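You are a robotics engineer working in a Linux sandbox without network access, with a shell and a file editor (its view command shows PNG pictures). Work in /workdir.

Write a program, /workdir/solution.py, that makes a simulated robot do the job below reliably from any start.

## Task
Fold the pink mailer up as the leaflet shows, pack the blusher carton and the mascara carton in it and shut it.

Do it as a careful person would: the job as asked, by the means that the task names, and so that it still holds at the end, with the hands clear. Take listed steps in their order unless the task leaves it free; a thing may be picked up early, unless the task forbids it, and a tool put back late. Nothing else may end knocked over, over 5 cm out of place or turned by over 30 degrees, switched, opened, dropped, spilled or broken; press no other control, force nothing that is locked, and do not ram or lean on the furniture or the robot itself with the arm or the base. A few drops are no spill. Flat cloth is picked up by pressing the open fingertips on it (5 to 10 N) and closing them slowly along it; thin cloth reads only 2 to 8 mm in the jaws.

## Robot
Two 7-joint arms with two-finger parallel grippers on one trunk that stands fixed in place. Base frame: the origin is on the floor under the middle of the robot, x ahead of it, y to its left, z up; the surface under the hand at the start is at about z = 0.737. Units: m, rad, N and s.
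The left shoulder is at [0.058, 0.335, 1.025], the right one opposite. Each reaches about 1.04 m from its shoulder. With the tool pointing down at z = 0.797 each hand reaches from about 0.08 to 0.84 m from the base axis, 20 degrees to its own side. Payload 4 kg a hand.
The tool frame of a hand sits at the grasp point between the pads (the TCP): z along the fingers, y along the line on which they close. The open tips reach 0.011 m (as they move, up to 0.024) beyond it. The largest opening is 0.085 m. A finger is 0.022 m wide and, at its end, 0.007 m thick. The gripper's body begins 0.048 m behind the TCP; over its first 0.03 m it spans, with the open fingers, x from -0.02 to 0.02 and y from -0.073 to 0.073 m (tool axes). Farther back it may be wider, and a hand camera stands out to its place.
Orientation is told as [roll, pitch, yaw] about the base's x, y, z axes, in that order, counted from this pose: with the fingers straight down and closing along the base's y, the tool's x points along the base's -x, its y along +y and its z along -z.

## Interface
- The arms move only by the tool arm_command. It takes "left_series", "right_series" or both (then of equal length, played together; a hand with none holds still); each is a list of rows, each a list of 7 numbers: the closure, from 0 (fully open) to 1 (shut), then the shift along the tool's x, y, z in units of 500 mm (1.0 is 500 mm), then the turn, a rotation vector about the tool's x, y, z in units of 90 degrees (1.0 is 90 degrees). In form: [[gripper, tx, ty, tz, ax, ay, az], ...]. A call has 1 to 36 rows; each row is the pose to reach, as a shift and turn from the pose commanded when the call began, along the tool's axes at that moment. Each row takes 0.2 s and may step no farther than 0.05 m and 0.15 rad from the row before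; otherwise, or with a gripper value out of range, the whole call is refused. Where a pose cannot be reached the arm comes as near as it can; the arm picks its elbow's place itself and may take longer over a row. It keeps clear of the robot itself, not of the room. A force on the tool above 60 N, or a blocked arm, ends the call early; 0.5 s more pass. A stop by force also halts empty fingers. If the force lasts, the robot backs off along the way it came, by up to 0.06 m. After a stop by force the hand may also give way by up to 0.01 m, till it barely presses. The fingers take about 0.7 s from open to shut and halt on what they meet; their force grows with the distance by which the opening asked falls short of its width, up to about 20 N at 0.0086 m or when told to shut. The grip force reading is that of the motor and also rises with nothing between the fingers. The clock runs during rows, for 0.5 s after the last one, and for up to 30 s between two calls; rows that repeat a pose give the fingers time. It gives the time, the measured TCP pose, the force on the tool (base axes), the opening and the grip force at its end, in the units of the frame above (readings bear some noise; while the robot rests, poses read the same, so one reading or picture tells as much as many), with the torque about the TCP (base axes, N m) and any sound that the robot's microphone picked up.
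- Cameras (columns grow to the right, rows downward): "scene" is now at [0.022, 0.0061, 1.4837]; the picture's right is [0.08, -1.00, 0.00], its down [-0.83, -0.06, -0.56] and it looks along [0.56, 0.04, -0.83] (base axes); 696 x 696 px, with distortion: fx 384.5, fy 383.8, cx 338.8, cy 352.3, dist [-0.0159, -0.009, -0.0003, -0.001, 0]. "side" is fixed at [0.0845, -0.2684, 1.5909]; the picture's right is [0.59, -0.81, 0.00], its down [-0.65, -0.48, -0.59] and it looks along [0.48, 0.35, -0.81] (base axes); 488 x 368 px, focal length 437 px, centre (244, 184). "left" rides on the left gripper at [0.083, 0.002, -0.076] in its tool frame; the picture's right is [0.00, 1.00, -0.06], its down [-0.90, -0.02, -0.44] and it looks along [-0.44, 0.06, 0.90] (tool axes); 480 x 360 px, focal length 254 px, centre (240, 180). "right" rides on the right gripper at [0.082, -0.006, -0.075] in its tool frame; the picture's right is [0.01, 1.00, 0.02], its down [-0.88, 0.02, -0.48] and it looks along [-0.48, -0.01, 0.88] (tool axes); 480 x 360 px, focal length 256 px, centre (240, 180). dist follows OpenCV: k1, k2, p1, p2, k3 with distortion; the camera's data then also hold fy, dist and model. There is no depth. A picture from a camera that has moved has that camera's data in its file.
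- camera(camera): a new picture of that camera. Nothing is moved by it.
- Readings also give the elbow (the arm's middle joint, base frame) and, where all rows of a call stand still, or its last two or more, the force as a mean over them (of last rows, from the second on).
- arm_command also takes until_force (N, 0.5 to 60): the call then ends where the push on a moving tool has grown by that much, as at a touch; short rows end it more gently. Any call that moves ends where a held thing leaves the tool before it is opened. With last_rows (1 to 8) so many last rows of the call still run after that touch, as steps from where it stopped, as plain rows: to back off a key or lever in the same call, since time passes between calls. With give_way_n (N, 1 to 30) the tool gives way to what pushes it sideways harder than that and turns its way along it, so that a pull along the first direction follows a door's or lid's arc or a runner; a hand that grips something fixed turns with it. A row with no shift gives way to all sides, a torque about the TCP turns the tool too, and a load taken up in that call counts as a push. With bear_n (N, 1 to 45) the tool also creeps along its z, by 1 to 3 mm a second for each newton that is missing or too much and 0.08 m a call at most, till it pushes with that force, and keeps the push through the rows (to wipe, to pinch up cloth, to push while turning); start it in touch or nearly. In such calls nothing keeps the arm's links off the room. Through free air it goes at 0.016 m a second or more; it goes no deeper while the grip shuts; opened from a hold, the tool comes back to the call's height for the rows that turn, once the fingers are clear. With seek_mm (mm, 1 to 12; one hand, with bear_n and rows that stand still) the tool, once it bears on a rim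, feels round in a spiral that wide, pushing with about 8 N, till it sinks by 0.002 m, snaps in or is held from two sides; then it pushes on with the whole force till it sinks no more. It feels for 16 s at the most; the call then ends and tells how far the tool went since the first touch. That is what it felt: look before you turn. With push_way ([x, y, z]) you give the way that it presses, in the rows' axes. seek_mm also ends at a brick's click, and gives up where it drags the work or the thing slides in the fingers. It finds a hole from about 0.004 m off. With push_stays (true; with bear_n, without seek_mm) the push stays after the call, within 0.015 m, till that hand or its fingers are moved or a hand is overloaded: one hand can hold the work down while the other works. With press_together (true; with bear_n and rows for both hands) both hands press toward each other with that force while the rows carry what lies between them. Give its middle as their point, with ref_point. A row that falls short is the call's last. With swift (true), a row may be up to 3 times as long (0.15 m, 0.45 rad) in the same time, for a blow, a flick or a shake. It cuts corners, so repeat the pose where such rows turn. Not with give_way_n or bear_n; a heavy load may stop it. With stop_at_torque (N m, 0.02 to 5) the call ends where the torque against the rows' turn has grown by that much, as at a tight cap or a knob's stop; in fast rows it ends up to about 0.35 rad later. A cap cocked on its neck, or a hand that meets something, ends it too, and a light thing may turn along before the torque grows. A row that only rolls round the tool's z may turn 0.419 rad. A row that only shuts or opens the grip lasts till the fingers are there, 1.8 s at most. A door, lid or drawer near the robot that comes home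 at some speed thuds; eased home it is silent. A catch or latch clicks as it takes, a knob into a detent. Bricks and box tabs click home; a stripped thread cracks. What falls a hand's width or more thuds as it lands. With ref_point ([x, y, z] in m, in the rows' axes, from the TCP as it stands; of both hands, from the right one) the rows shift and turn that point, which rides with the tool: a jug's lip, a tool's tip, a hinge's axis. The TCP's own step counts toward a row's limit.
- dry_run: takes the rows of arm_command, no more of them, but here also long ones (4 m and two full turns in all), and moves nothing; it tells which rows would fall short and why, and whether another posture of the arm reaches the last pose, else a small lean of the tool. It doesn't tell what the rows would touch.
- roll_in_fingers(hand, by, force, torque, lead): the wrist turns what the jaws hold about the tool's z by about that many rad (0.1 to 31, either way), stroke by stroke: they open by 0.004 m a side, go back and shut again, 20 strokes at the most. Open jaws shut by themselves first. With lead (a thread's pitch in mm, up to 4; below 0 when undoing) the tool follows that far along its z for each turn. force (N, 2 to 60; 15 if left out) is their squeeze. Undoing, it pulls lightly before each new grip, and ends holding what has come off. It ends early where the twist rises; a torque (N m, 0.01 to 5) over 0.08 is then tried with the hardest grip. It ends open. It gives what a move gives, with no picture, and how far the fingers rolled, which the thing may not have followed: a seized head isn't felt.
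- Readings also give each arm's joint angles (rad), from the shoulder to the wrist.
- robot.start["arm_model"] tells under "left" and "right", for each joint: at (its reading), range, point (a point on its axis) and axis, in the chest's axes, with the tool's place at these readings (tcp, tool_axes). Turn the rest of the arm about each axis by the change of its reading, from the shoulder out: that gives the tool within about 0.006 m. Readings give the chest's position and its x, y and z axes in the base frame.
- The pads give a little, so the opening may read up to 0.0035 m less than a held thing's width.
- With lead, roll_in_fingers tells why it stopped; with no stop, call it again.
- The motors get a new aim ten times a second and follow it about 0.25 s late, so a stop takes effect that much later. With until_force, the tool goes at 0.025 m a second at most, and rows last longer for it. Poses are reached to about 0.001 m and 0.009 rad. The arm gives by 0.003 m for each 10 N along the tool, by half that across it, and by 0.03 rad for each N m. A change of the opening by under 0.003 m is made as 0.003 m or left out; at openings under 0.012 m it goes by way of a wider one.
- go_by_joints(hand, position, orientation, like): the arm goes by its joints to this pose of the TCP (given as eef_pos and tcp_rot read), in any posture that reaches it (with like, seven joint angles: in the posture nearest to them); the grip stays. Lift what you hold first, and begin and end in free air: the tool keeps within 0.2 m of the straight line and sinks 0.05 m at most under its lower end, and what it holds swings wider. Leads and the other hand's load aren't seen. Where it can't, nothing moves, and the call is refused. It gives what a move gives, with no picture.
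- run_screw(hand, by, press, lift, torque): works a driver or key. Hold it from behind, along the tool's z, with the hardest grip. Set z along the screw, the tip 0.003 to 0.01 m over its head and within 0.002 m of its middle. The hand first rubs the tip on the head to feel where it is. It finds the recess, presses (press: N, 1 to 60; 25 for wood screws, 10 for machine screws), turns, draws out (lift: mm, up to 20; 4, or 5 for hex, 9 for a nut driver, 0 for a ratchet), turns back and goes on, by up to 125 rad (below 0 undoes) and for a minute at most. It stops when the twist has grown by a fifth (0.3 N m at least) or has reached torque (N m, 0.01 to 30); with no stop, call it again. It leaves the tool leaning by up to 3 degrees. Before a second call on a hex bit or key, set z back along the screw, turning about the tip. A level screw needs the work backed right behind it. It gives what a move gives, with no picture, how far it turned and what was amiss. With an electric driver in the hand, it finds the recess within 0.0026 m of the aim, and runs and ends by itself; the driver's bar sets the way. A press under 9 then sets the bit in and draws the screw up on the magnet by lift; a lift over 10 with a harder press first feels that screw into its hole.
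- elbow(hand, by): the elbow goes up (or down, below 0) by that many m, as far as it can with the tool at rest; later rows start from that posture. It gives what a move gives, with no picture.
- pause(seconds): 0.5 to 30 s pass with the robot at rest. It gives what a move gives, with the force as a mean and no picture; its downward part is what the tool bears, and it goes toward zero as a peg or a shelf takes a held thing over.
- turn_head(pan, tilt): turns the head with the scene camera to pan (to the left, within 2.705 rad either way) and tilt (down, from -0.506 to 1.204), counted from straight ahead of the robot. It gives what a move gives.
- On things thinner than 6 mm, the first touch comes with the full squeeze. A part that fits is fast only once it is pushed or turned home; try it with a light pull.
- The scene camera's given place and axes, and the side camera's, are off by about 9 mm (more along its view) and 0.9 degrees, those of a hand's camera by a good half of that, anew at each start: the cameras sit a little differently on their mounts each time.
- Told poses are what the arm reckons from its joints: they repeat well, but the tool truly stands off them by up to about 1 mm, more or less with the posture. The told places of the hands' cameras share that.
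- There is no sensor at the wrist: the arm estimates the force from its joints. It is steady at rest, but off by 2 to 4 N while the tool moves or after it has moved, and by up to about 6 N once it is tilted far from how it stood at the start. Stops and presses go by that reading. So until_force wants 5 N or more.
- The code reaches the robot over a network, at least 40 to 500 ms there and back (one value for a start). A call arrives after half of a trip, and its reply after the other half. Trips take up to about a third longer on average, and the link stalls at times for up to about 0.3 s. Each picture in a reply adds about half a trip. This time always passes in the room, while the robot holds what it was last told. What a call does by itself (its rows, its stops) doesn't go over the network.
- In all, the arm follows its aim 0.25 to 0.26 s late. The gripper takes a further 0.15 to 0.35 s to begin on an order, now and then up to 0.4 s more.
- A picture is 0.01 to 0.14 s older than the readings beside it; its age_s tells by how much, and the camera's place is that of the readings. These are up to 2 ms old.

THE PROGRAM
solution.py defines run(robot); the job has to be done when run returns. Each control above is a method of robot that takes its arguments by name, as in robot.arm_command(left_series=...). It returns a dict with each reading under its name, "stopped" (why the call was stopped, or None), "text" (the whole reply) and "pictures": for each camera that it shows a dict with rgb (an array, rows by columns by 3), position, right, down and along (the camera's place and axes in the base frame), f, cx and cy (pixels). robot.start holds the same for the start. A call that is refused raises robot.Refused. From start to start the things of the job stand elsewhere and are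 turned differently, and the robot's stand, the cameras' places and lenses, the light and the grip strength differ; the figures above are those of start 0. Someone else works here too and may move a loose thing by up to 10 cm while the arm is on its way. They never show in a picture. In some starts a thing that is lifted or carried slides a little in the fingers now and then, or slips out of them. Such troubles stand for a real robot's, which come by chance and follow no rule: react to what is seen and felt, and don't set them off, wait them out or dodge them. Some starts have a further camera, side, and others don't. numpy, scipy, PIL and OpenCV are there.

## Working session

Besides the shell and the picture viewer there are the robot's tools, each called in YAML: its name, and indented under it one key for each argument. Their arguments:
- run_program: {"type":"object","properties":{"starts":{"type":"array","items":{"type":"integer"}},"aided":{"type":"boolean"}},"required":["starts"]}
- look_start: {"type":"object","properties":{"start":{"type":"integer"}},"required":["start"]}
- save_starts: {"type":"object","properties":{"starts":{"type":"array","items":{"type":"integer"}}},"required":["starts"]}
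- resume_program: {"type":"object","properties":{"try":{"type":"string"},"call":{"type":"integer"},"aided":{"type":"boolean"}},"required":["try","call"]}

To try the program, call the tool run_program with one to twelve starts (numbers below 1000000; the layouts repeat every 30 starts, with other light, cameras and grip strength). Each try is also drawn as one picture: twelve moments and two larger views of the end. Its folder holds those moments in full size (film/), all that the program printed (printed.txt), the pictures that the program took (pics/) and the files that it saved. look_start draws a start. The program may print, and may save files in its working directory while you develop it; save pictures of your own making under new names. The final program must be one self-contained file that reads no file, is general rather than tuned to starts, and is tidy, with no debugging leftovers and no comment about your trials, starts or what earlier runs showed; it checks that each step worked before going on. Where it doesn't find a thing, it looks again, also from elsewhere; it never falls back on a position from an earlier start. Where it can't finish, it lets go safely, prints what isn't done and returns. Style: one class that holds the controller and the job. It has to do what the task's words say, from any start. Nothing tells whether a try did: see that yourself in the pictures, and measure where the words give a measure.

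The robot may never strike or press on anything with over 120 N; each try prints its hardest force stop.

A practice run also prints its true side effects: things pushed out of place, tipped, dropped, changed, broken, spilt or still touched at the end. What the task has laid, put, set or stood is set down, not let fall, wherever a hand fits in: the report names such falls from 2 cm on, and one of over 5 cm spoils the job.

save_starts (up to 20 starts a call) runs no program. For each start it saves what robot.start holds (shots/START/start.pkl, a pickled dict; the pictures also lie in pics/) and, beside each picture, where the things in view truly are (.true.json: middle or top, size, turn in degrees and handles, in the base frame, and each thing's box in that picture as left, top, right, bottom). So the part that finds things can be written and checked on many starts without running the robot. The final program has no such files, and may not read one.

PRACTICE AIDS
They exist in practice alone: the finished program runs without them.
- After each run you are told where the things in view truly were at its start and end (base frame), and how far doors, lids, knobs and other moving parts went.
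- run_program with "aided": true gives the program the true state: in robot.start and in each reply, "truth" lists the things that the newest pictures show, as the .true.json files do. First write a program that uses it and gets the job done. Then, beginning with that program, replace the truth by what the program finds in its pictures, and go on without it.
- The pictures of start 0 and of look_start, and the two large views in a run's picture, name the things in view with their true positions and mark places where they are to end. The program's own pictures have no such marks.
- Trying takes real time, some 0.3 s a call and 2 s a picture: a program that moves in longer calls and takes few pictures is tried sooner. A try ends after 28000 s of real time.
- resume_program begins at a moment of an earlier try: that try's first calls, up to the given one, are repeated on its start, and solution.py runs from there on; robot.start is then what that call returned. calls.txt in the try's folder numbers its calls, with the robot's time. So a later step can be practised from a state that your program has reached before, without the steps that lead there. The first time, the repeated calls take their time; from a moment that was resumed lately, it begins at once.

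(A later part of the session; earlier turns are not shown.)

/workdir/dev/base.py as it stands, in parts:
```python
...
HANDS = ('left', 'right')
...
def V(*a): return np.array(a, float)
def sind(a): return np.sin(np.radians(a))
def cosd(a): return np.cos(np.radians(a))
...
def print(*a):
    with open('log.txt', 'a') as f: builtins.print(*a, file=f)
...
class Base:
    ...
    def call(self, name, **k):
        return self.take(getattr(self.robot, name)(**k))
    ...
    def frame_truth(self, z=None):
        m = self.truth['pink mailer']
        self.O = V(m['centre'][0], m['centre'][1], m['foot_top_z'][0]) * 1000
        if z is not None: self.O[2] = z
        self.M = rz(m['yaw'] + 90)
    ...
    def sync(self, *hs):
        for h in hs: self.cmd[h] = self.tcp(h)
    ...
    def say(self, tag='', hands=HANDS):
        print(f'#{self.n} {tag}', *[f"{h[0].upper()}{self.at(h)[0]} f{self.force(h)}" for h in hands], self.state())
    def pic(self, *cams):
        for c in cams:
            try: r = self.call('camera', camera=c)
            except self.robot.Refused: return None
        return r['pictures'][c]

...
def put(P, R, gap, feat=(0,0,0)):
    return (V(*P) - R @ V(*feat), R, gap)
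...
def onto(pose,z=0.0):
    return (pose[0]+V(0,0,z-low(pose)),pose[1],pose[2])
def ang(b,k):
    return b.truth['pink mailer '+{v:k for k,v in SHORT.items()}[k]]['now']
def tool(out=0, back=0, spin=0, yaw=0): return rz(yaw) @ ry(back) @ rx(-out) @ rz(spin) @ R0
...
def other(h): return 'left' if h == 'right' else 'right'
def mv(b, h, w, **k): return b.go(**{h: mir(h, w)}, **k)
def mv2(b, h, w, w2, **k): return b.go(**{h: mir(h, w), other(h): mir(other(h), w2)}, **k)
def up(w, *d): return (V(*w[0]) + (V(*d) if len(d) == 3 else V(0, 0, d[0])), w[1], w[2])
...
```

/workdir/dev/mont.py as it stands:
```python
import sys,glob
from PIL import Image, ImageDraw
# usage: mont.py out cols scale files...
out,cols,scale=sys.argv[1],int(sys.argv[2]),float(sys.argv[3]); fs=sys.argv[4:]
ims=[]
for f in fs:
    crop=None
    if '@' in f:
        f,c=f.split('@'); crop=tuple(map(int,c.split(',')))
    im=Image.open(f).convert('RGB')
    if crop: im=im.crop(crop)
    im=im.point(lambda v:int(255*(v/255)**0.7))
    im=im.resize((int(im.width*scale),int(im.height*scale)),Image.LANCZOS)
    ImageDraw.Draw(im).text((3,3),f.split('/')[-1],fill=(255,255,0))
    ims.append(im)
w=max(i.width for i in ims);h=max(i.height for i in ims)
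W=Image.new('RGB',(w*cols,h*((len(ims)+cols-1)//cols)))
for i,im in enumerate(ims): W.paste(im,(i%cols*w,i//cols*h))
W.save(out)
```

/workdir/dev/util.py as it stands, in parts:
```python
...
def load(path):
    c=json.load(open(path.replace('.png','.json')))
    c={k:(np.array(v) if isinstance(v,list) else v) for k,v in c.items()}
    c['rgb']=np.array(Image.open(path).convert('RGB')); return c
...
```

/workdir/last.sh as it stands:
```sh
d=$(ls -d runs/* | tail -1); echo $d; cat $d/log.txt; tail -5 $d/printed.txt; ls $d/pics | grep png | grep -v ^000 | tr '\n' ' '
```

View /workdir/v/b.png

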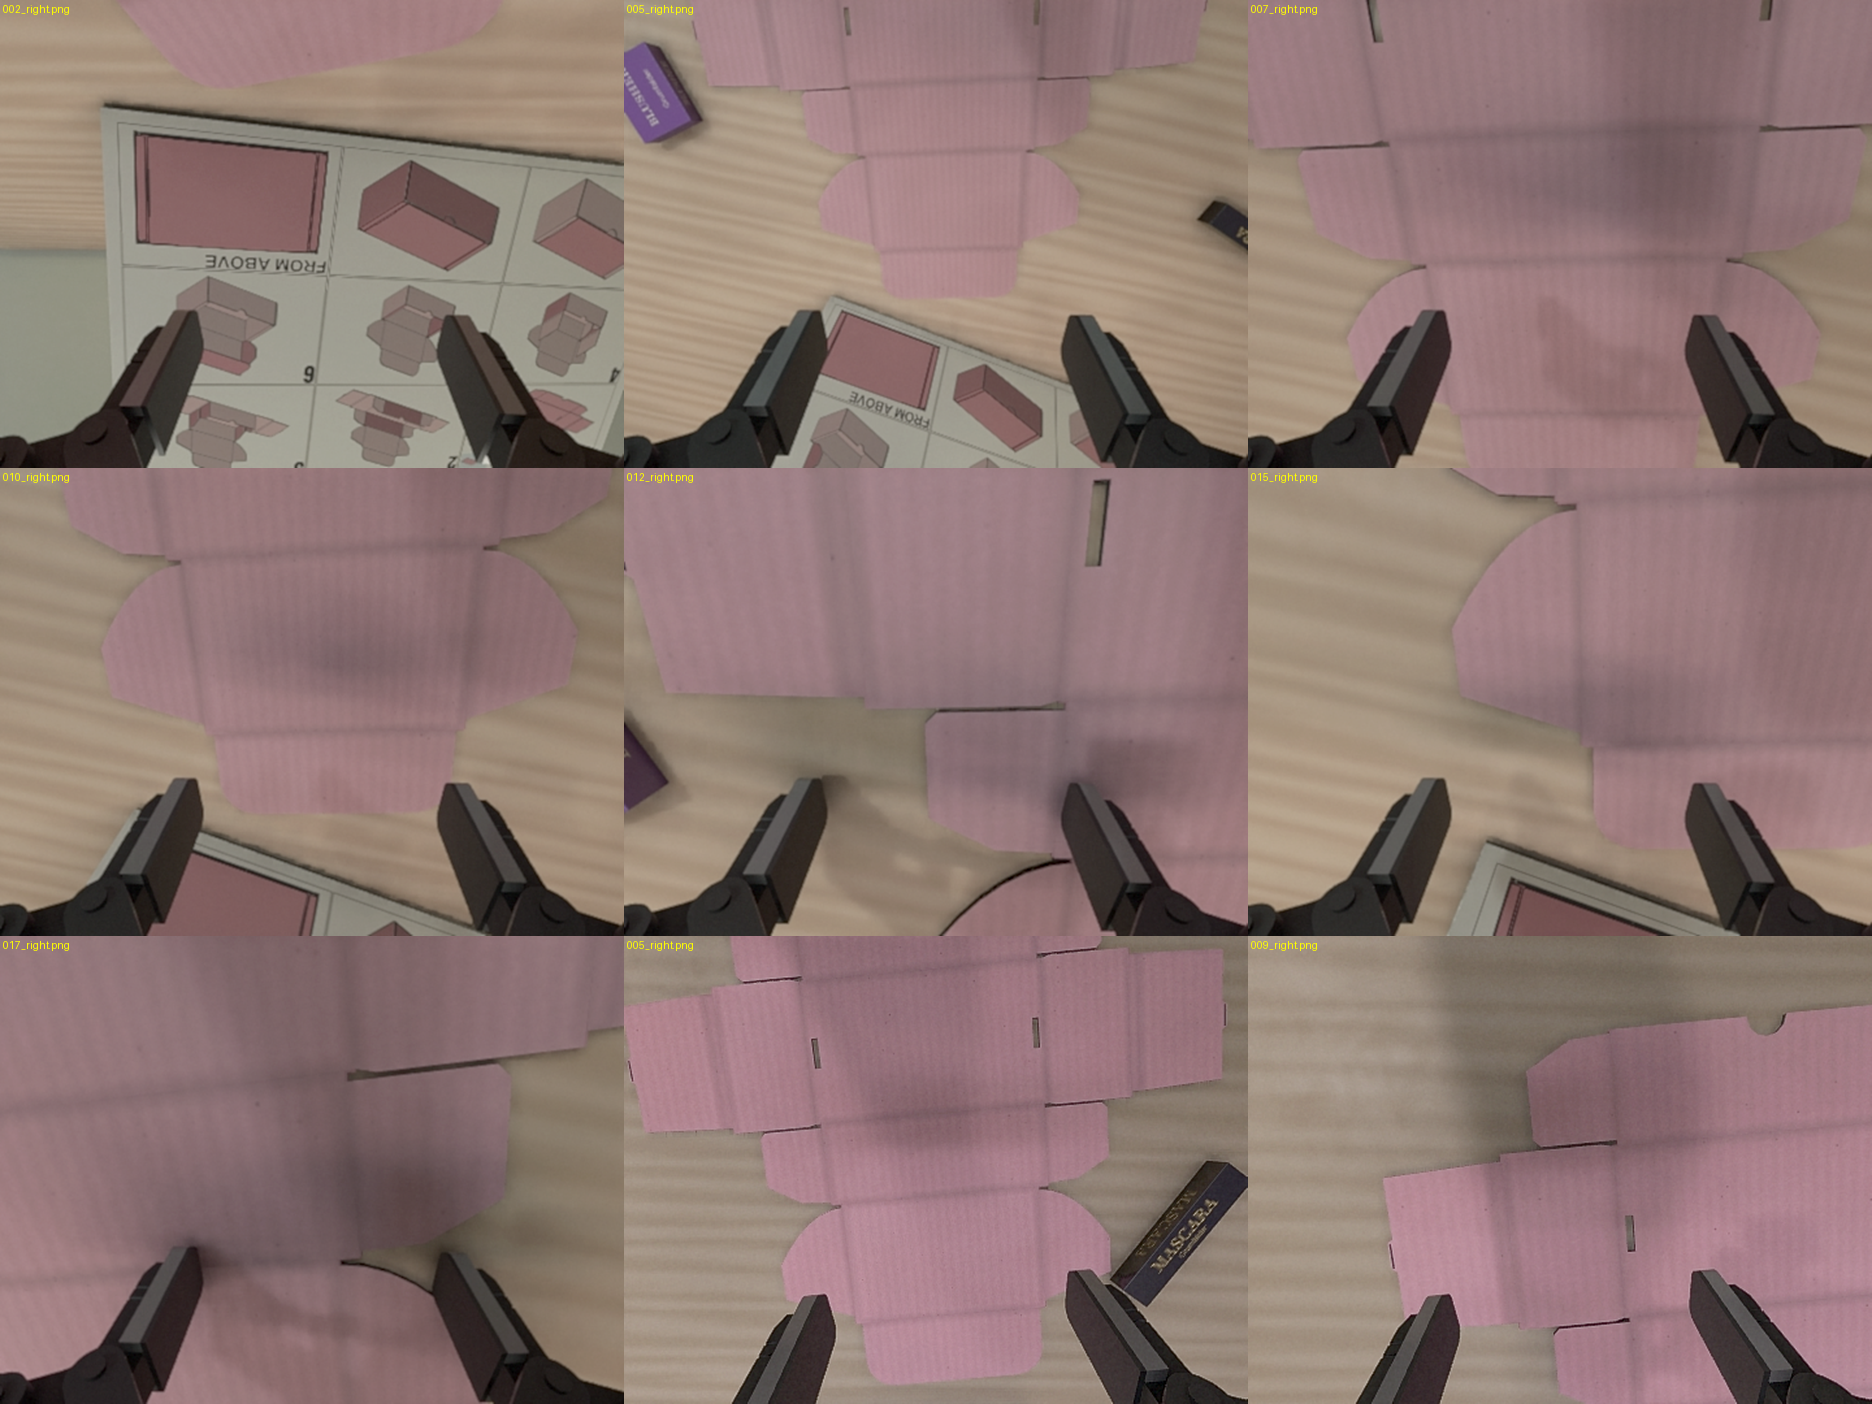

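```bash
cd /workdir; cat runs/009_start7/log.txt | cut -c1-150 | tail -32; cat > dev/e6.py <<'E'
def lidpt(B,L,r,v,n=0):
    return V(51.5+62.5*cosd(B)+r*cosd(B+L)-n*sind(B+L), v, 1.5+62.5*sind(B)+r*sind(B+L)+n*cosd(B+L))
def backwall(b,h):
    g=85; c1=(11,-g/2,0); c2=(-11,-g/2,0)   # inner (rising) and outer corner of the far finger's pad
    hold=((-25,40,-4),tool(30,-8),0)
    E=V(207,84,0); N=V(cosd(19.6),sind(19.6),0)
    R1=tool(0,3,90,14)
    w=onto(put(E+7*N,R1,g,c1),-0.5)
    mv2(b,h,up(w,60),up(hold,70)); b.sync(*HANDS)
    mv2(b,h,up(w,10),up(hold,20)); mv2(b,h,w,hold,step=5); b.say('down')
    mv(b,h,onto(put(E-8*N,R1,g,c1),-0.5),step=4); b.say('pre')
    b.pic('right')
    path=[onto(put(E-8*N,tool(a,3+a/10,90,14),g,c1),0) for a in (8,16,24,30)]
    mv(b,h,path,turn=8.4); b.say('roll',[h])
    b.pic('right','scene')
    C=path[-1][0]+path[-1][1]@V(*c2); v=C[1]; r=95.5-(v-77)*0.355
    print(C,r)
    for B,L,pre,e in ((0,5,7,8),(0,15,7,8),(0,25,6,8),(5,33,5,8),(20,35,4,9),(40,35,3,14),(65,28,2,20)):
        yaw=np.degrees(np.arctan(0.355*cosd(B+L)))+2
        mv(b,h,put(lidpt(B,L,r,v,-1.5)-V(pre,0,e),tool(30,6,90,yaw),g,c2),step=10); b.say((B,L),[h])
        if L==25: b.pic('right','scene')
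    if ang(b,'B')<30: return
    R=tool(24,0,90)
    mv(b,h,[(lidpt(80,10,62,104)-V(18,0,0),R,40),(lidpt(90,0,56,102),R,12),(lidpt(90,0,56,102),R,12)],step=8); b.say('fork',[h])
    mv(b,h,[(lidpt(90,0,56,102),R,0)]*4); b.say('pinch')
    b.pic('scene')
    for B in (110,125,135,141,147):
        mv(b,h,[(lidpt(B,90-B,56,102),R,0)],step=5); b.say(B)
    b.call('pause',seconds=15); b.say('held')
    mv(b,h,[(lidpt(B,90-B,56,102),R,0) for B in (135,120,105)],step=8); b.say('ret')
    w=(lidpt(100,-20,56,102),R,80)
    mv(b,h,[w,w,up(w,0,30,70)],step=15); b.say('free')
    b.pic('scene')
def main(b):
    b.frame_truth()
    backwall(b,'right')
E
cat dev/base.py dev/e6.py > solution.py
```

```text
#2 60 R[-97.  -25.3  42.6] f[-9.9 -2.6  1.8] F=58.7 | box [0. 0. 2.] y0 t0
#3 60 R[-94.7 -25.2  41.7] f[-6.6 -1.7 -3. ] F=61.2 | box [0. 0. 2.] y0 t0
#4 back R[-116.9  -24.9   20. ] f[-4.2 -2.6 -0.5] F=32.7 | box [0. 0. 2.] y0 t0
#5 75 R[-79.4 -25.2  48.2] f[-5.8  0.2 -2.7] F=76.4 | box [0. 0. 2.] y0 t0
#6 back R[-116.6  -24.8   19.3] f[-1.1 -1.7 -0.1] F=37.5 | box [0. 0. 2.] y0 t0
#7 90 R[-65.2 -25.3  52.3] f[-3.5  1.8 -2.8] F=89.3 B=0.5 | box [-0.1 -1.   2. ] y0 t1
#8 back R[-116.9  -25.    19. ] f[-3.1 -1.  -0.3] F=44.9 | box [-0.1 -1.   2. ] y0 t0
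#9 90 R[-65.4 -25.1  52.5] f[-6.4 -1.2 -3. ] F=89.6 | box [-1.1 -0.9  2. ] y0 t0
#10 back again R[-117.6  -24.2   18.9] f[-1.3 -2.3 -0.1] F=47.7 | box [-1.1 -0.9  2. ] y0 t0
#12 held R[-65.3 -25.5  52.3] f[-6.1 -3.6 -2.1] F=90.2 | box [-1.1 -0.9  2. ] y0 t0
#13 back R[-117.1  -25.1   18.8] f[-1.2 -2.7  1.3] F=52.1 | box [-1.1 -0.9  2. ] y0 t0
#14 wait F=52.1 | box [-1.1 -0.9  2. ] y0 t0
#15 105 R[-52.  -25.3  51.7] f[-6.5 -1.2  1.2] F=105.2 | box [-1.1 -0.9  2. ] y0 t0
#16 back R[-116.5  -24.6   19.2] f[-0.5 -0.6 -0.1] F=56.4 | box [-1.1 -0.9  2. ] y0 t0
#17 120 R[-39.8 -24.9  47.1] f[-5.1 -3.5  2.1] F=119.9 | box [-1.1 -0.9  2. ] y0 t0
#18 back R[-117.8  -25.1   18.8] f[-1.8 -2.2  0.4] F=63.3 | box [-1.1 -0.9  2. ] y0 t0
#19 135 R[-29.4 -25.2  39.7] f[-5.7 -2.8  0.6] F=134.2 | box [-1.1 -0.9  2. ] y0 t0
#20 back R[-116.6  -24.7   19. ] f[-1.7 -0.6  0.1] F=71.5 | box [-1.1 -0.9  2. ] y0 t0
#21 150 R[-22.5 -25.2  32.6] f[-9.7 -0.9  9.4] F=144.7 lFE=-21.1 rFE=-21.1 | box [-1.1 -0.9  2. ] y0 t0
#22 back R[-117.   -25.1   18.8] f[-4.  -2.2  0.3] F=79.1 lFE=-7.5 rFE=-7.5 | box [-1.3 -1.8  2. ] y0 t0
#23 150 R[-22.7 -24.7  32.3] f[-8.9 -1.5  6.9] F=145.0 lFE=-22.8 rFE=-22.8 | box [-1.3 -1.8  2. ] y0 t0
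#24 back again R[-117.3  -25.    19.1] f[-1.3 -1.  -1.4] F=82.2 lFE=-8.4 rFE=-8.4 | box [-1.3 -1.8  2. ] y0 t0
#26 held R[-21.8 -25.1  31.6] f[-6.2 -0.8  6.4] F=146.1 lFE=-27.0 rFE=-27.0 | box [-1.3 -1.8  2. ] y0 t0
#27 back R[-116.7  -24.5   18.8] f[-3.3 -1.3  0.8] F=87.2 lFE=-12.9 rFE=-12.9 | box [-1.3 -1.8  2. ] y0 t0
#28 wait F=87.2 lFE=-12.9 rFE=-12.9 | box [-1.3 -1.8  2. ] y0 t0
#29 165 R[-16.5 -25.3  21.3] f[-7.1 -3.7  9.3] F=158.9 lFE=-69.8 rFE=-69.8 | box [-1.3 -1.8  2. ] y0 t0
#30 back R[-116.6  -24.3   19. ] f[-0.9  0.   1.2] F=90.6 lFE=-33.5 rFE=-33.5 | box [-1.3 -1.8  2. ] y0 t0
#31 175 R[-15.5 -24.9  18.7] f[-13.8  -7.1  24.4] F=161.7 lFE=-78.9 rFE=-78.9 | box [-1.3 -1.8  2. ] y0 t0
#32 back R[-117.1  -24.7   19.1] f[-0.  -1.   0.7] F=93.8 lFE=-39.7 rFE=-39.7 | box [-2.3 -1.7  2. ] y0 t0
```

run_program:
  starts: [7]
  aided: true

```text
start 7: the program ran to its end; ended at 51 s after 29 calls; force stops 0; side effects: mailer is still touched; picture: runs/012_start7/film.png
truly, at the start (base frame, m): pink mailer middle [0.413, 0.0, 0.733], turned -85.0 degrees; blusher carton middle [0.576, -0.409, 0.74], turned -77.0 degrees; pink mailer inside top [0.417, 0.0, 0.734], turned -85.0 degrees; mascara carton middle [0.556, 0.193, 0.74], turned 144.0 degrees; pink mailer left back ear middle [0.485, 0.114, 0.733], turned to 0.0 degrees (shut 90.0, open 0.0); pink mailer left lid wing middle [0.568, 0.114, 0.733], turned to 0.0 degrees (shut 90.0, open 0.0); pink mailer left wall top middle [0.399, 0.154, 0.733], turned to -0.0 degrees (shut 90.0, open 0.0); pink mailer right inner wall middle [0.429, -0.188, 0.733], turned to -0.0 degrees (shut 90.0, open 0.0); pink mailer left inner wall middle [0.396, 0.188, 0.733], turned to -0.0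 degrees (shut 90.0, open 0.0); pink mailer left outer wall middle [0.402, 0.12, 0.733], turned to -0.0 degrees (shut 90.0, open 0.0); pink mailer right wall top middle [0.426, -0.154, 0.733], turned to -0.0 degrees (shut 90.0, open 0.0); pink mailer back wall middle [0.496, 0.007, 0.733], turned to -0.0 degrees (shut 90.0, open 0.0); pink mailer lid middle [0.577, 0.014, 0.733], turned to -0.0 degrees (shut 90.0, open 0.0); pink mailer right outer wall middle [0.423, -0.12, 0.733], turned to -0.0 degrees (shut 90.0, open 0.0); pink mailer right back ear middle [0.504, -0.1, 0.733], turned to 0.0 degrees (shut 90.0, open 0.0); pink mailer tuck flap middle [0.654, 0.021, 0.733], turned to -0.0 degrees (shut 90.0, open 0.0)
truly, at the end (base frame, m): pink mailer middle [0.411, -0.001, 0.733], turned -86.0 degrees; blusher carton middle [0.576, -0.409, 0.74], turned -77.0 degrees; pink mailer inside top [0.415, -0.001, 0.734], turned -86.0 degrees; mascara carton middle [0.556, 0.193, 0.74], turned 144.0 degrees; pink mailer left outer wall middle [0.403, 0.119, 0.733], turned to 0.0 degrees (shut 90.0, open 0.0); pink mailer front wall middle [0.329, -0.007, 0.733], turned to 0.0 degrees (shut 90.0, open 0.0); pink mailer left front ear middle [0.323, 0.101, 0.733], turned to 0.0 degrees (shut 90.0, open 0.0); pink mailer left wall top middle [0.401, 0.153, 0.733], turned to -0.0 degrees (shut 90.0, open 0.0); pink mailer back wall middle [0.489, 0.004, 0.75], turned to 33.5 degrees (shut 90.0, open 0.0); pink mailer left back ear middle [0.48, 0.111, 0.749], turned to 0.0 degrees (shut 90.0, open 0.0); pink mailer right lid wing middle [0.533, -0.093, 0.816], turned to 9.1 degrees (shut 90.0, open 0.0); pink mailer left inner wall middle [0.399, 0.187, 0.733], turned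 to -0.0 degrees (shut 90.0, open 0.0); pink mailer left lid wing middle [0.524, 0.107, 0.815], turned to -1.2 degrees (shut 90.0, open 0.0); pink mailer lid middle [0.53, 0.007, 0.815], turned to 39.2 degrees (shut 90.0, open 0.0); pink mailer tuck flap middle [0.553, 0.009, 0.889], turned to 0.0 degrees (shut 90.0, open 0.0); pink mailer right front ear middle [0.337, -0.114, 0.733], turned to 0.0 degrees (shut 90.0, open 0.0)
truly, parts that move: pink mailer left back ear turns from 90 (shut) to 0 (open) degrees: 0 at the start, 0 to 0 on the way, 0 at the end; pink mailer left lid wing turns from 90 (shut) to 0 (open) degrees: 0 at the start, -10.9 to 0 on the way, -1.2 at the end; pink mailer left wall top turns from 90 (shut) to 0 (open) degrees: -0 at the start, -0 to -0 on the way, -0 at the end; pink mailer right inner wall turns from 90 (shut) to 0 (open) degrees: -0 at the start, -0 to -0 on the way, -0 at the end; pink mailer left inner wall turns from 90 (shut) to 0 (open) degrees: -0 at the start, -0 to -0 on the way, -0 at the end; pink mailer left outer wall turns from 90 (shut) to 0 (open) degrees: -0 at the start, -0 to -0 on the way, 0 at the end; pink mailer right wall top turns from 90 (shut) to 0 (open) degrees: -0 at the start, -0 to -0 on the way, -0 at the end; pink mailer back wall turns from 90 (shut) to 0 (open) degrees: -0 at the start, -0 to 69.4 on the way, 33.5 at the end
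```

```bash
cd /workdir; sh last.sh
```

```text
runs/012_start7
#3 down L[-24.3  39.4   4.8] f[-3.9  4.5 23.3] R[170.2 -86.4   2.4] f[-1.8 -1.4  1.6]  | box [0. 0. 2.] y0 t0
#4 pre L[-24.4  39.4   4.9] f[-4.   4.4 23.7] R[160.3 -83.6   3.8] f[ 6.7 -5.1  0.6] B=0.5 | box [0. 0. 2.] y0 t0
#6 roll R[159.1 -82.   11. ] f[ 1.6 -1.9 -0.3] B=2.8 LID=2.1 rW=-0.7 | box [-1.   0.1  2. ] y0 t0
[193.7  99.5   0.8] 87.50368217726259
#9 (0, 5) R[160.7 -76.6  10.4] f[-0.2 -2.6  1.5] B=2.5 LID=2.1 | box [-1.   0.1  2. ] y0 t0
#10 (0, 15) R[158.8 -77.2  25.1] f[ 0.9 -3.2 -2.2] B=6.5 LID=4.3 rW=2.4 | box [-1.   0.1  2. ] y0 t0
#11 (0, 25) R[155.2 -77.9  40.3] f[ 2.1 -2.  -2.9] B=10.3 LID=7.5 rW=5.0 | box [-1.   0.1  2. ] y0 t0
#14 (5, 33) R[145.8 -79.8  62.9] f[ 4.7 -2.1 -2.8] B=16.4 LID=12.6 rW=5.8 | box [-1.   0.1  2. ] y-1 t0
#15 (20, 35) R[123.6 -83.   96.7] f[ 2.9 -4.1  0.6] B=30.8 LID=13.9 rW=5.9 | box [-1.1 -0.9  2. ] y-1 t0
#16 (40, 35) R[ 82.6 -86.2 122.9] f[ 0.  -3.  -0.5] B=37.1 LID=36.0 rW=3.2 | box [-1.1 -0.9  2. ] y-1 t0
#17 (65, 28) R[ 32.4 -89.2 136.3] f[ 0.6 -0.9  1.3] B=54.1 LID=43.1 rW=7.2 | box [-1.1 -0.9  2. ] y-1 t0
#18 fork R[  52.3 -102.4  120.9] f[-2.9 -2.3  2.7] B=57.1 LID=51.1 rW=7.7 | box [-1.1 -0.9  2. ] y-1 t0
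#19 pinch L[-25.   39.6   4.9] f[-4.6  4.2 23.8] R[  54.3 -102.4  122.4] f[ 0.7 -1.2  3.1] B=59.1 LID=48.4 rW=7.0 | box [-1.1 -0.9  2. ] y-1 t0
#21 110 L[-25.   39.6   4.9] f[-4.5  4.1 23.8] R[  36.4 -102.1  122.5] f[ 3.6 -5.7 10.9] B=67.4 LID=47.2 rW=9.6 | box [-1.1 -0.9  2. ] y-1 t0
#22 125 L[-25.   39.6   4.9] f[-4.6  4.1 23.7] R[  22.9 -101.6  116.6] f[ 2.6 -5.  13.4] B=69.4 LID=53.9 rW=13.1 | box [-1.1 -0.9  2. ] y-1 t0
#23 135 L[-25.   39.6   4.9] f[-4.6  4.2 23.7] R[  15.  -101.3  109.2] f[ 5.  -5.9 14.7] B=69.1 LID=61.6 rW=16.1 | box [-1.1 -0.9  2. ] y-1 t0
#24 141 L[-24.9  39.7   5. ] f[-4.9  4.6 23.2] R[  11.2 -101.   105.7] f[ 4.3 -5.8 16.8] B=69.0 LID=65.1 lW=-3.0 rW=18.0 | box [-1.1 -0.9  2. ] y-1 t0
#25 147 L[-25.   39.7   4.9] f[-5.3  5.  23.3] R[   9.8 -100.8  101.5] f[ 7.4 -4.  17.2] B=67.5 LID=69.6 lW=-10.4 rW=20.0 | box [-1.1 -0.9  2. ] y-1 t0
#26 held L[-25.   39.7   5. ] f[-5.4  4.9 22.9] R[   8.6 -100.9  100.1] f[ 6.9 -3.2 15.1] B=66.7 LID=71.4 lW=-10.9 rW=20.4 | box [-2.1 -0.8  2. ] y-1 t0
#27 ret L[-25.   39.5   4.9] f[-4.7  4.  24.1] R[  36.7 -103.2  118.2] f[-1.5 -3.9  0.3] B=59.4 LID=59.3 lW=-1.2 rW=11.6 | box [-2.1 -0.8  2. ] y-1 t0
#28 free L[-25.   39.5   5. ] f[-4.6  3.9 24. ] R[  50.2 -132.5  188.6] f[-0.8 -1.3 -1.7] B=33.5 LID=39.2 lW=-1.2 rW=9.1 | box [-2.1 -0.8  2. ] y-1 t0
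006_right.png 008_right.png 009_scene.png 013_right.png 014_scene.png 022_scene.png 034_scene.png 
```

```bash
cd /workdir; d=runs/012_start7; python3 dev/mont.py v/b.png 3 1.2 $d/pics/006_right.png $d/pics/008_right.png $d/pics/013_right.png $d/pics/022_scene.png@130,130,610,490 $d/film/08*.png $d/film/10*.png; python3 - <<'E'
import pickle
L=pickle.load(open('/workdir/runs/012_start7/log.pkl','rb'))
for i,r in enumerate(L):
    if 'right_gripper_width' in r: print(i,r['right_gripper_width'],r['right_gripper_force'],r['right_torque'],end=' | ')
E
```

```text
0 0.0851 0.1 [0.0, 0.0, 0.0] | 1 0.0851 0.1 [-0.37, -0.47, -0.09] | 2 0.0851 0.1 [-0.11, -0.39, -0.05] | 3 0.0851 0.8 [0.11, -0.46, 0.0] | 4 0.0851 0.9 [0.36, 0.01, -0.14] | 6 0.0851 1.2 [-0.4, -0.5, -0.09] | 9 0.0851 0.2 [-0.35, -0.66, -0.14] | 10 0.0851 0.7 [0.01, -0.53, -0.31] | 11 0.0851 0.7 [0.1, -0.52, -0.2] | 14 0.0851 0.5 [0.09, -0.17, -0.1] | 15 0.0856 0.9 [-0.03, -0.46, -0.37] | 16 0.0851 0.7 [0.18, -0.47, -0.24] | 17 0.0851 0.9 [-0.18, -0.34, -0.16] | 18 0.0115 0.4 [0.07, -0.7, -0.28] | 19 0.0064 42.2 [-0.36, -0.92, -0.4] | 21 0.0072 43.4 [0.65, -1.04, -0.26] | 22 0.0088 43.8 [0.48, -1.18, -0.2] | 23 0.0099 44.0 [0.62, -1.12, 0.18] | 24 0.0104 43.8 [0.71, -1.28, 0.04] | 25 0.0109 43.7 [0.72, -1.19, 0.0] | 26 0.0109 44.1 [0.46, -1.05, -0.22] | 27 0.0067 43.0 [-0.38, -0.62, -0.44] | 28 0.08 0.2 [-0.02, -0.16, -0.03] | 
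```

View /workdir/v/b.png

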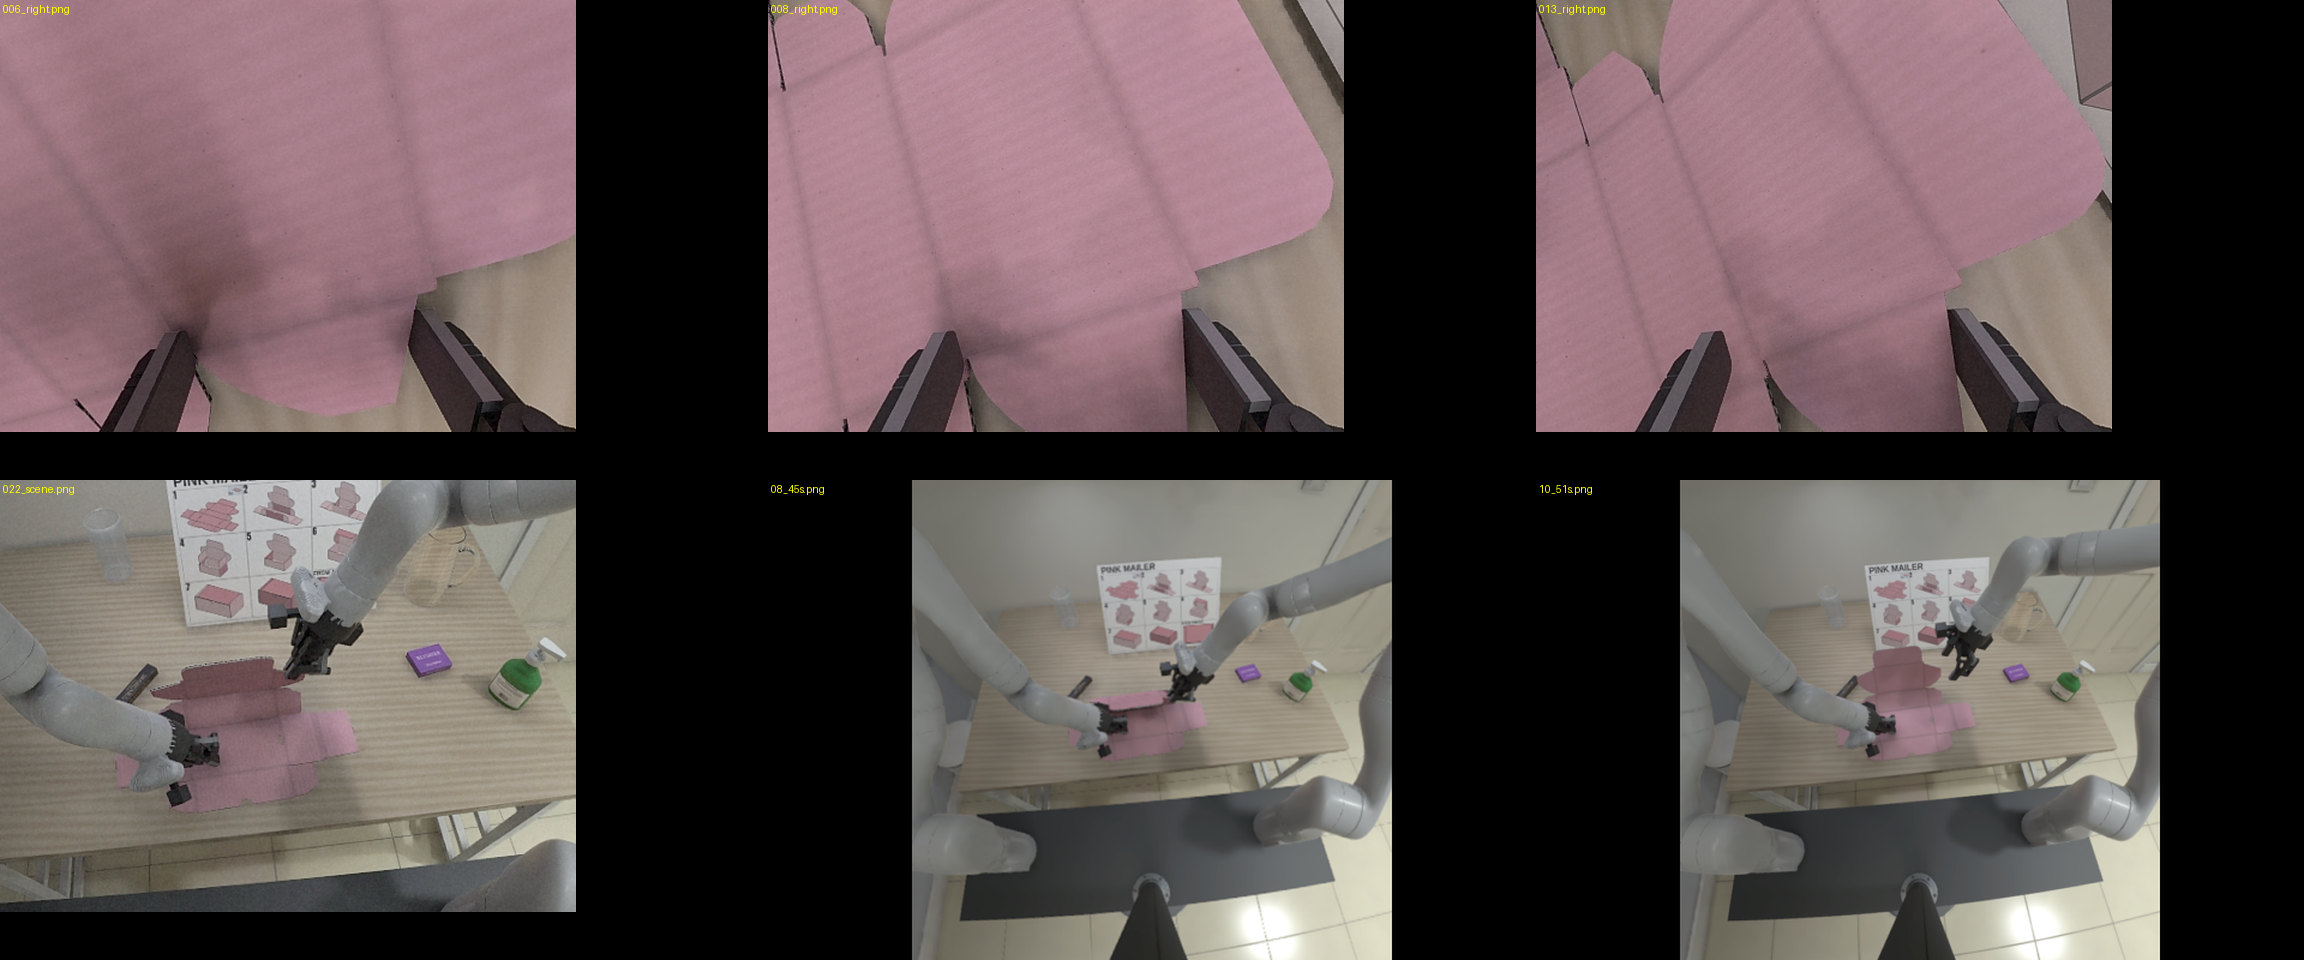

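```bash
cd /workdir; python3 - <<'E'
import pickle,json,numpy as np,glob
np.set_printoptions(precision=3,suppress=True,linewidth=200)
for n in range(20):
    T={}
    for f in glob.glob(f'shots/{n}/pics/*.true.json'):
        for t in json.load(open(f))['things']: T[t['name']]=t
    m=T['pink mailer']; c=np.array(m['centre']); a=np.radians(m['yaw']+90); M=np.array([[np.cos(a),-np.sin(a)],[np.sin(a),np.cos(a)]])
    s=f"{n:2d} {c} yaw {m['yaw']+90:4.0f} "
    for k,t in T.items():
        if not k.startswith('pink'):
            q=M.T@(np.array(t['centre'][:2])-c[:2])*1000
            s+=f" {k.split()[0][:5] if 'carton' in k else k.split()[-1][:6]}({q[0]:.0f},{q[1]:.0f}"+(f",h{t['size'][2]*1000:.0f})" if 'carton' not in k else ')')
    print(s)
s=pickle.load(open('shots/0/start.pkl','rb')); print(s.keys()); print(s['arm_model'])
E
```

```text
 0 [ 0.434 -0.045  0.738] yaw   15  blush(50,-272) masca(214,304) beaker(334,436,h150)
 1 [0.374 0.126 0.742] yaw   14  blush(58,-434) masca(188,210)
 2 [0.543 0.098 0.737] yaw  -31  blush(328,-233) masca(66,294) dispen(274,-425,h165)
 3 [ 0.385 -0.13   0.732] yaw   17  blush(102,-290) masca(241,276)
 4 [0.515 0.035 0.747] yaw    0  blush(96,-344) masca(183,300)
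 5 [0.404 0.111 0.737] yaw  -12  blush(211,-386) masca(111,184) leafle(390,-19,h265)
 6 [ 0.369 -0.038  0.743] yaw  -11  blush(202,-201) masca(48,435)
 7 [0.413 0.    0.733] yaw    5  blush(127,-422) masca(159,180)
 8 [ 0.331 -0.046  0.737] yaw    3  blush(169,-336) masca(171,366)
 9 [0.461 0.049 0.746] yaw    6  blush(136,-384) masca(176,263) beaker(82,-527,h150)
10 [0.396 0.054 0.737] yaw  -11  blush(155,-360) masca(112,258)
11 [0.321 0.032 0.732] yaw   -3  blush(171,-314) masca(178,318) leafle(443,-103,h265)
12 [0.462 0.017 0.737] yaw   20  blush(45,-314) masca(183,243)
13 [ 0.393 -0.061  0.741] yaw  -18  blush(292,-111) masca(76,407)
14 [ 0.435 -0.013  0.745] yaw   19  blush(62,-284) masca(243,226)
15 [0.478 0.052 0.744] yaw   25  blush(4,-431) masca(280,154)
16 [0.38  0.098 0.735] yaw   31  blush(14,-365) masca(297,157)
17 [0.433 0.064 0.732] yaw    3  blush(119,-349) masca(156,190)
18 [ 0.404 -0.059  0.75 ] yaw   -2  blush(199,-294) masca(84,374)
19 [0.492 0.048 0.741] yaw  -15  blush(180,-304) masca(134,325)
dict_keys(['stopped', 'text', 't', 'left_eef_pos', 'left_tcp_rot', 'left_force', 'left_torque', 'left_gripper_width', 'left_gripper_force', 'left_joint angles', 'left_elbow', 'right_eef_pos', 'right_tcp_rot', 'right_force', 'right_torque', 'right_gripper_width', 'right_gripper_force', 'right_joint angles', 'right_elbow', 'chest position', 'chest axes', 'head pan, tilt', 'pictures', 'arm_model'])
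{'left': {'at': [-0.34348, 0.58678, -1.00863, 1.50238, 0.50353, 1.33081, 2.43247], 'range': [[-3.05433, 3.05433], [-2.19911, 2.19911], [-3.05433, 3.05433], [0.03491, 2.53073], [-3.05433, 3.05433], [-2.04204, 2.04204], [-3.05433, 3.05433]], 'point': [[0.06, 0.33, -0.1284], [0.0582, 0.3351, 0.0], [0.1657, 0.3803, 0.1752], [0.2723, 0.4148, 0.3534], [0.4228, 0.2782, 0.3068], [0.5008, 0.211, 0.2817], [0.5007, 0.2109, 0.1142]], 'axis': [[0.0, 0.0, -1.0], [-0.3368, 0.9416, 0.0], [0.5213, 0.1865, 0.8328], [0.4838, 0.7393, -0.4684], [0.7369, -0.6329, -0.2376], [0.6516, 0.7586, 0.0003], [0.0003, 0.0001, -1.0]], 'slides': [False, False, False, False, False, False, False], 'tcp': [0.5007, 0.2109, -0.0278], 'tool_axes': [[-1.0, 0.0006, -0.0003], [0.0006, 1.0, 0.0001], [0.0003, 0.0001, -1.0]]}, 'right': {'at': [-0.28676, 0.51487, -0.91455, 1.39295, 0.40631, 1.42785, 2.51921], 'range': [[-3.05433, 3.05433], [-2.19911, 2.19911], [-3.05433, 3.05433], [0.03491, 2.53073], [-3.05433, 3.05433], [-2.04204, 2.04204], [-3.05433, 3.05433]], 'point': [[0.06, -0.33, -0.1284], [0.0585, -0.3352, 0.0], [0.1561, -0.3706, 0.1831], [0.2523, -0.3949, 0.3687], [0.4171, -0.27, 0.3416], [0.5023, -0.2089, 0.3266], [0.5024, -0.2089, 0.1591]], 'axis': [[0.0, 0.0, 1.0], [0.2829, 0.9591, 0.0], [-0.4724, 0.1393, -0.8703], [-0.4888, 0.7803, 0.3902], [-0.8055, -0.5754, 0.1418], [-0.5814, 0.8136, -0.0012], [-0.0012, 0.0005, 1.0]], 'slides': [False, False, False, False, False, False, False], 'tcp': [0.5026, -0.2089, 0.0171], 'tool_axes': [[-1.0, 0.0019, -0.0012], [0.0019, 1.0, -0.0005], [0.0012, -0.0005, -1.0]]}}
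```

```bash
cd /workdir; cat > dev/s1.py <<'E'
def lidpt(B,L,r,v,n=0):
    return V(51.5+62.5*cosd(B)+r*cosd(B+L)-n*sind(B+L), v, 1.5+62.5*sind(B)+r*sind(B+L)+n*cosd(B+L))
def backwall(b,h):
    g=85; c1=(11,-g/2,0); c2=(-11,-g/2,0)   # inner (rising) and outer corner of the far finger's pad
    hold=((-30,40,-4),tool(30,-10),0)
    E=V(207,84,0); N=V(cosd(19.6),sind(19.6),0)
    R1=tool(0,3,90,14)
    w=onto(put(E+7*N,R1,g,c1),-0.5)
    mv2(b,h,up(w,60),up(hold,70)); b.sync(*HANDS)
    mv2(b,h,up(w,10),up(hold,20)); mv2(b,h,w,hold,step=5); b.say('down')
    mv(b,h,onto(put(E-8*N,R1,g,c1),-0.5),step=4); b.say('pre',[h])
    path=[onto(put(E-8*N,tool(a,3+a/10,90,14),g,c1),0) for a in (8,16,24,30)]
    mv(b,h,path,turn=8.4); b.say('roll',[h])
    v=100; r=87.5
    for lam,pre,e in ((10,6,8),(20,6,8),(30,5,8),(45,4,8),(60,3,8),(75,1,10),(84,0,18)):
        yaw=np.degrees(np.arctan(0.355*cosd(lam)))+1
        mv(b,h,put(lidpt(.58*lam,.42*lam,r,v,-1.5)-V(pre,0,e),tool(30,6,90,yaw),g,c2),step=12)
        if lam in(30,60,84): b.say(lam,[h])
    R=tool(24,0,90)
    mv(b,h,[(lidpt(51,37,56,102)-V(5,0,0),R,14)],step=8); b.say('fork',[h])
    mv(b,h,[(lidpt(51,39,56,102),R,0)]*4); b.say('pinch',[h]); print(b.r[h+'_gripper_width'])
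    for B in (70,90,110,125,135,141,147):
        mv(b,h,[(lidpt(B,90-B,58 if B<130 else 56,102),R,0)],step=6); b.say(B,[h])
    print(b.r[h+'_gripper_width'])
    b.pic('scene')
    b.call('pause',seconds=12); b.say('held')
    mv(b,h,[(lidpt(B,90-B,56,102),R,0) for B in (135,120,105)],step=8); b.say('ret',[h])
    w=(lidpt(100,-20,56,102),R,80)
    mv(b,h,[w,w,up(w,0,40,70)],step=15); b.say('free',[])
    mv(b,other(h),up(hold,30))
def frontwall(b,h):
    hold=((27,40,-4),tool(30,-4),0)
    c1=(11,-7.3,0); c2=(-11,-7.3,0)
    v=22
    R1=tool(0,-2,90,4)
    w=onto(put((-121,v,0),R1,0,c1),-0.5)
    mv2(b,h,[((-90,100,180),R1,0),up(w,50),up(w,10)],up(hold,20)); mv2(b,h,w,hold,step=5); b.say('down')
    mv(b,h,onto(put((-108,v,0),R1,0,c1),-0.5),step=4); b.say('pre',[h])
    mv(b,h,[onto(put((-108,v,0),tool(a,-2-a/6,90,4),0,c1),0) for a in (8,16,24)],turn=8.4); b.say('roll',[h])
    v+=20
    for a,pre,e in ((12,5,8),(25,4,8),(40,3,8),(55,1,8),(70,0,10),(85,0,13)):
        mv(b,h,put((-51.5-62.5*cosd(a)-1.5*sind(a)+pre,v,1.5+62.5*sind(a)-1.5*cosd(a)-e),tool(24,-6,90,0),0,c2),step=8); b.say(a,[h])
    def Q(a): return put((-51.5-50*cosd(a)-1.5*sind(a),v,1.5+50*sind(a)-1.5*cosd(a)),tool(24,-6,90,0),0,c2)
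    mv(b,h,[Q(a) for a in (100,115,130,140,148)],step=8); b.say('over')
    b.pic('scene')
    b.call('pause',seconds=12); b.say('held',[h])
    mv(b,h,[Q(a) for a in (135,120,105,90,75)]+[up(Q(75),-10,0,60)],step=14); b.say('free',[])
    b.pic('scene'); b.say('end',[])
E
cat > dev/e7.py <<'E'
def main(b):
    b.frame_truth()
    backwall(b,'right')
    frontwall(b,'right')
E
cat dev/base.py dev/s1.py dev/e7.py > solution.py; cat > last.sh <<'E'
for d in $(ls -d runs/* | tail -${1:-1}); do echo $d; cat $d/log.txt; tail -5 $d/printed.txt; ls $d/pics | grep png | grep -v ^000 | tr '\n' ' '; done; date
E
```

```text
(no output)
```

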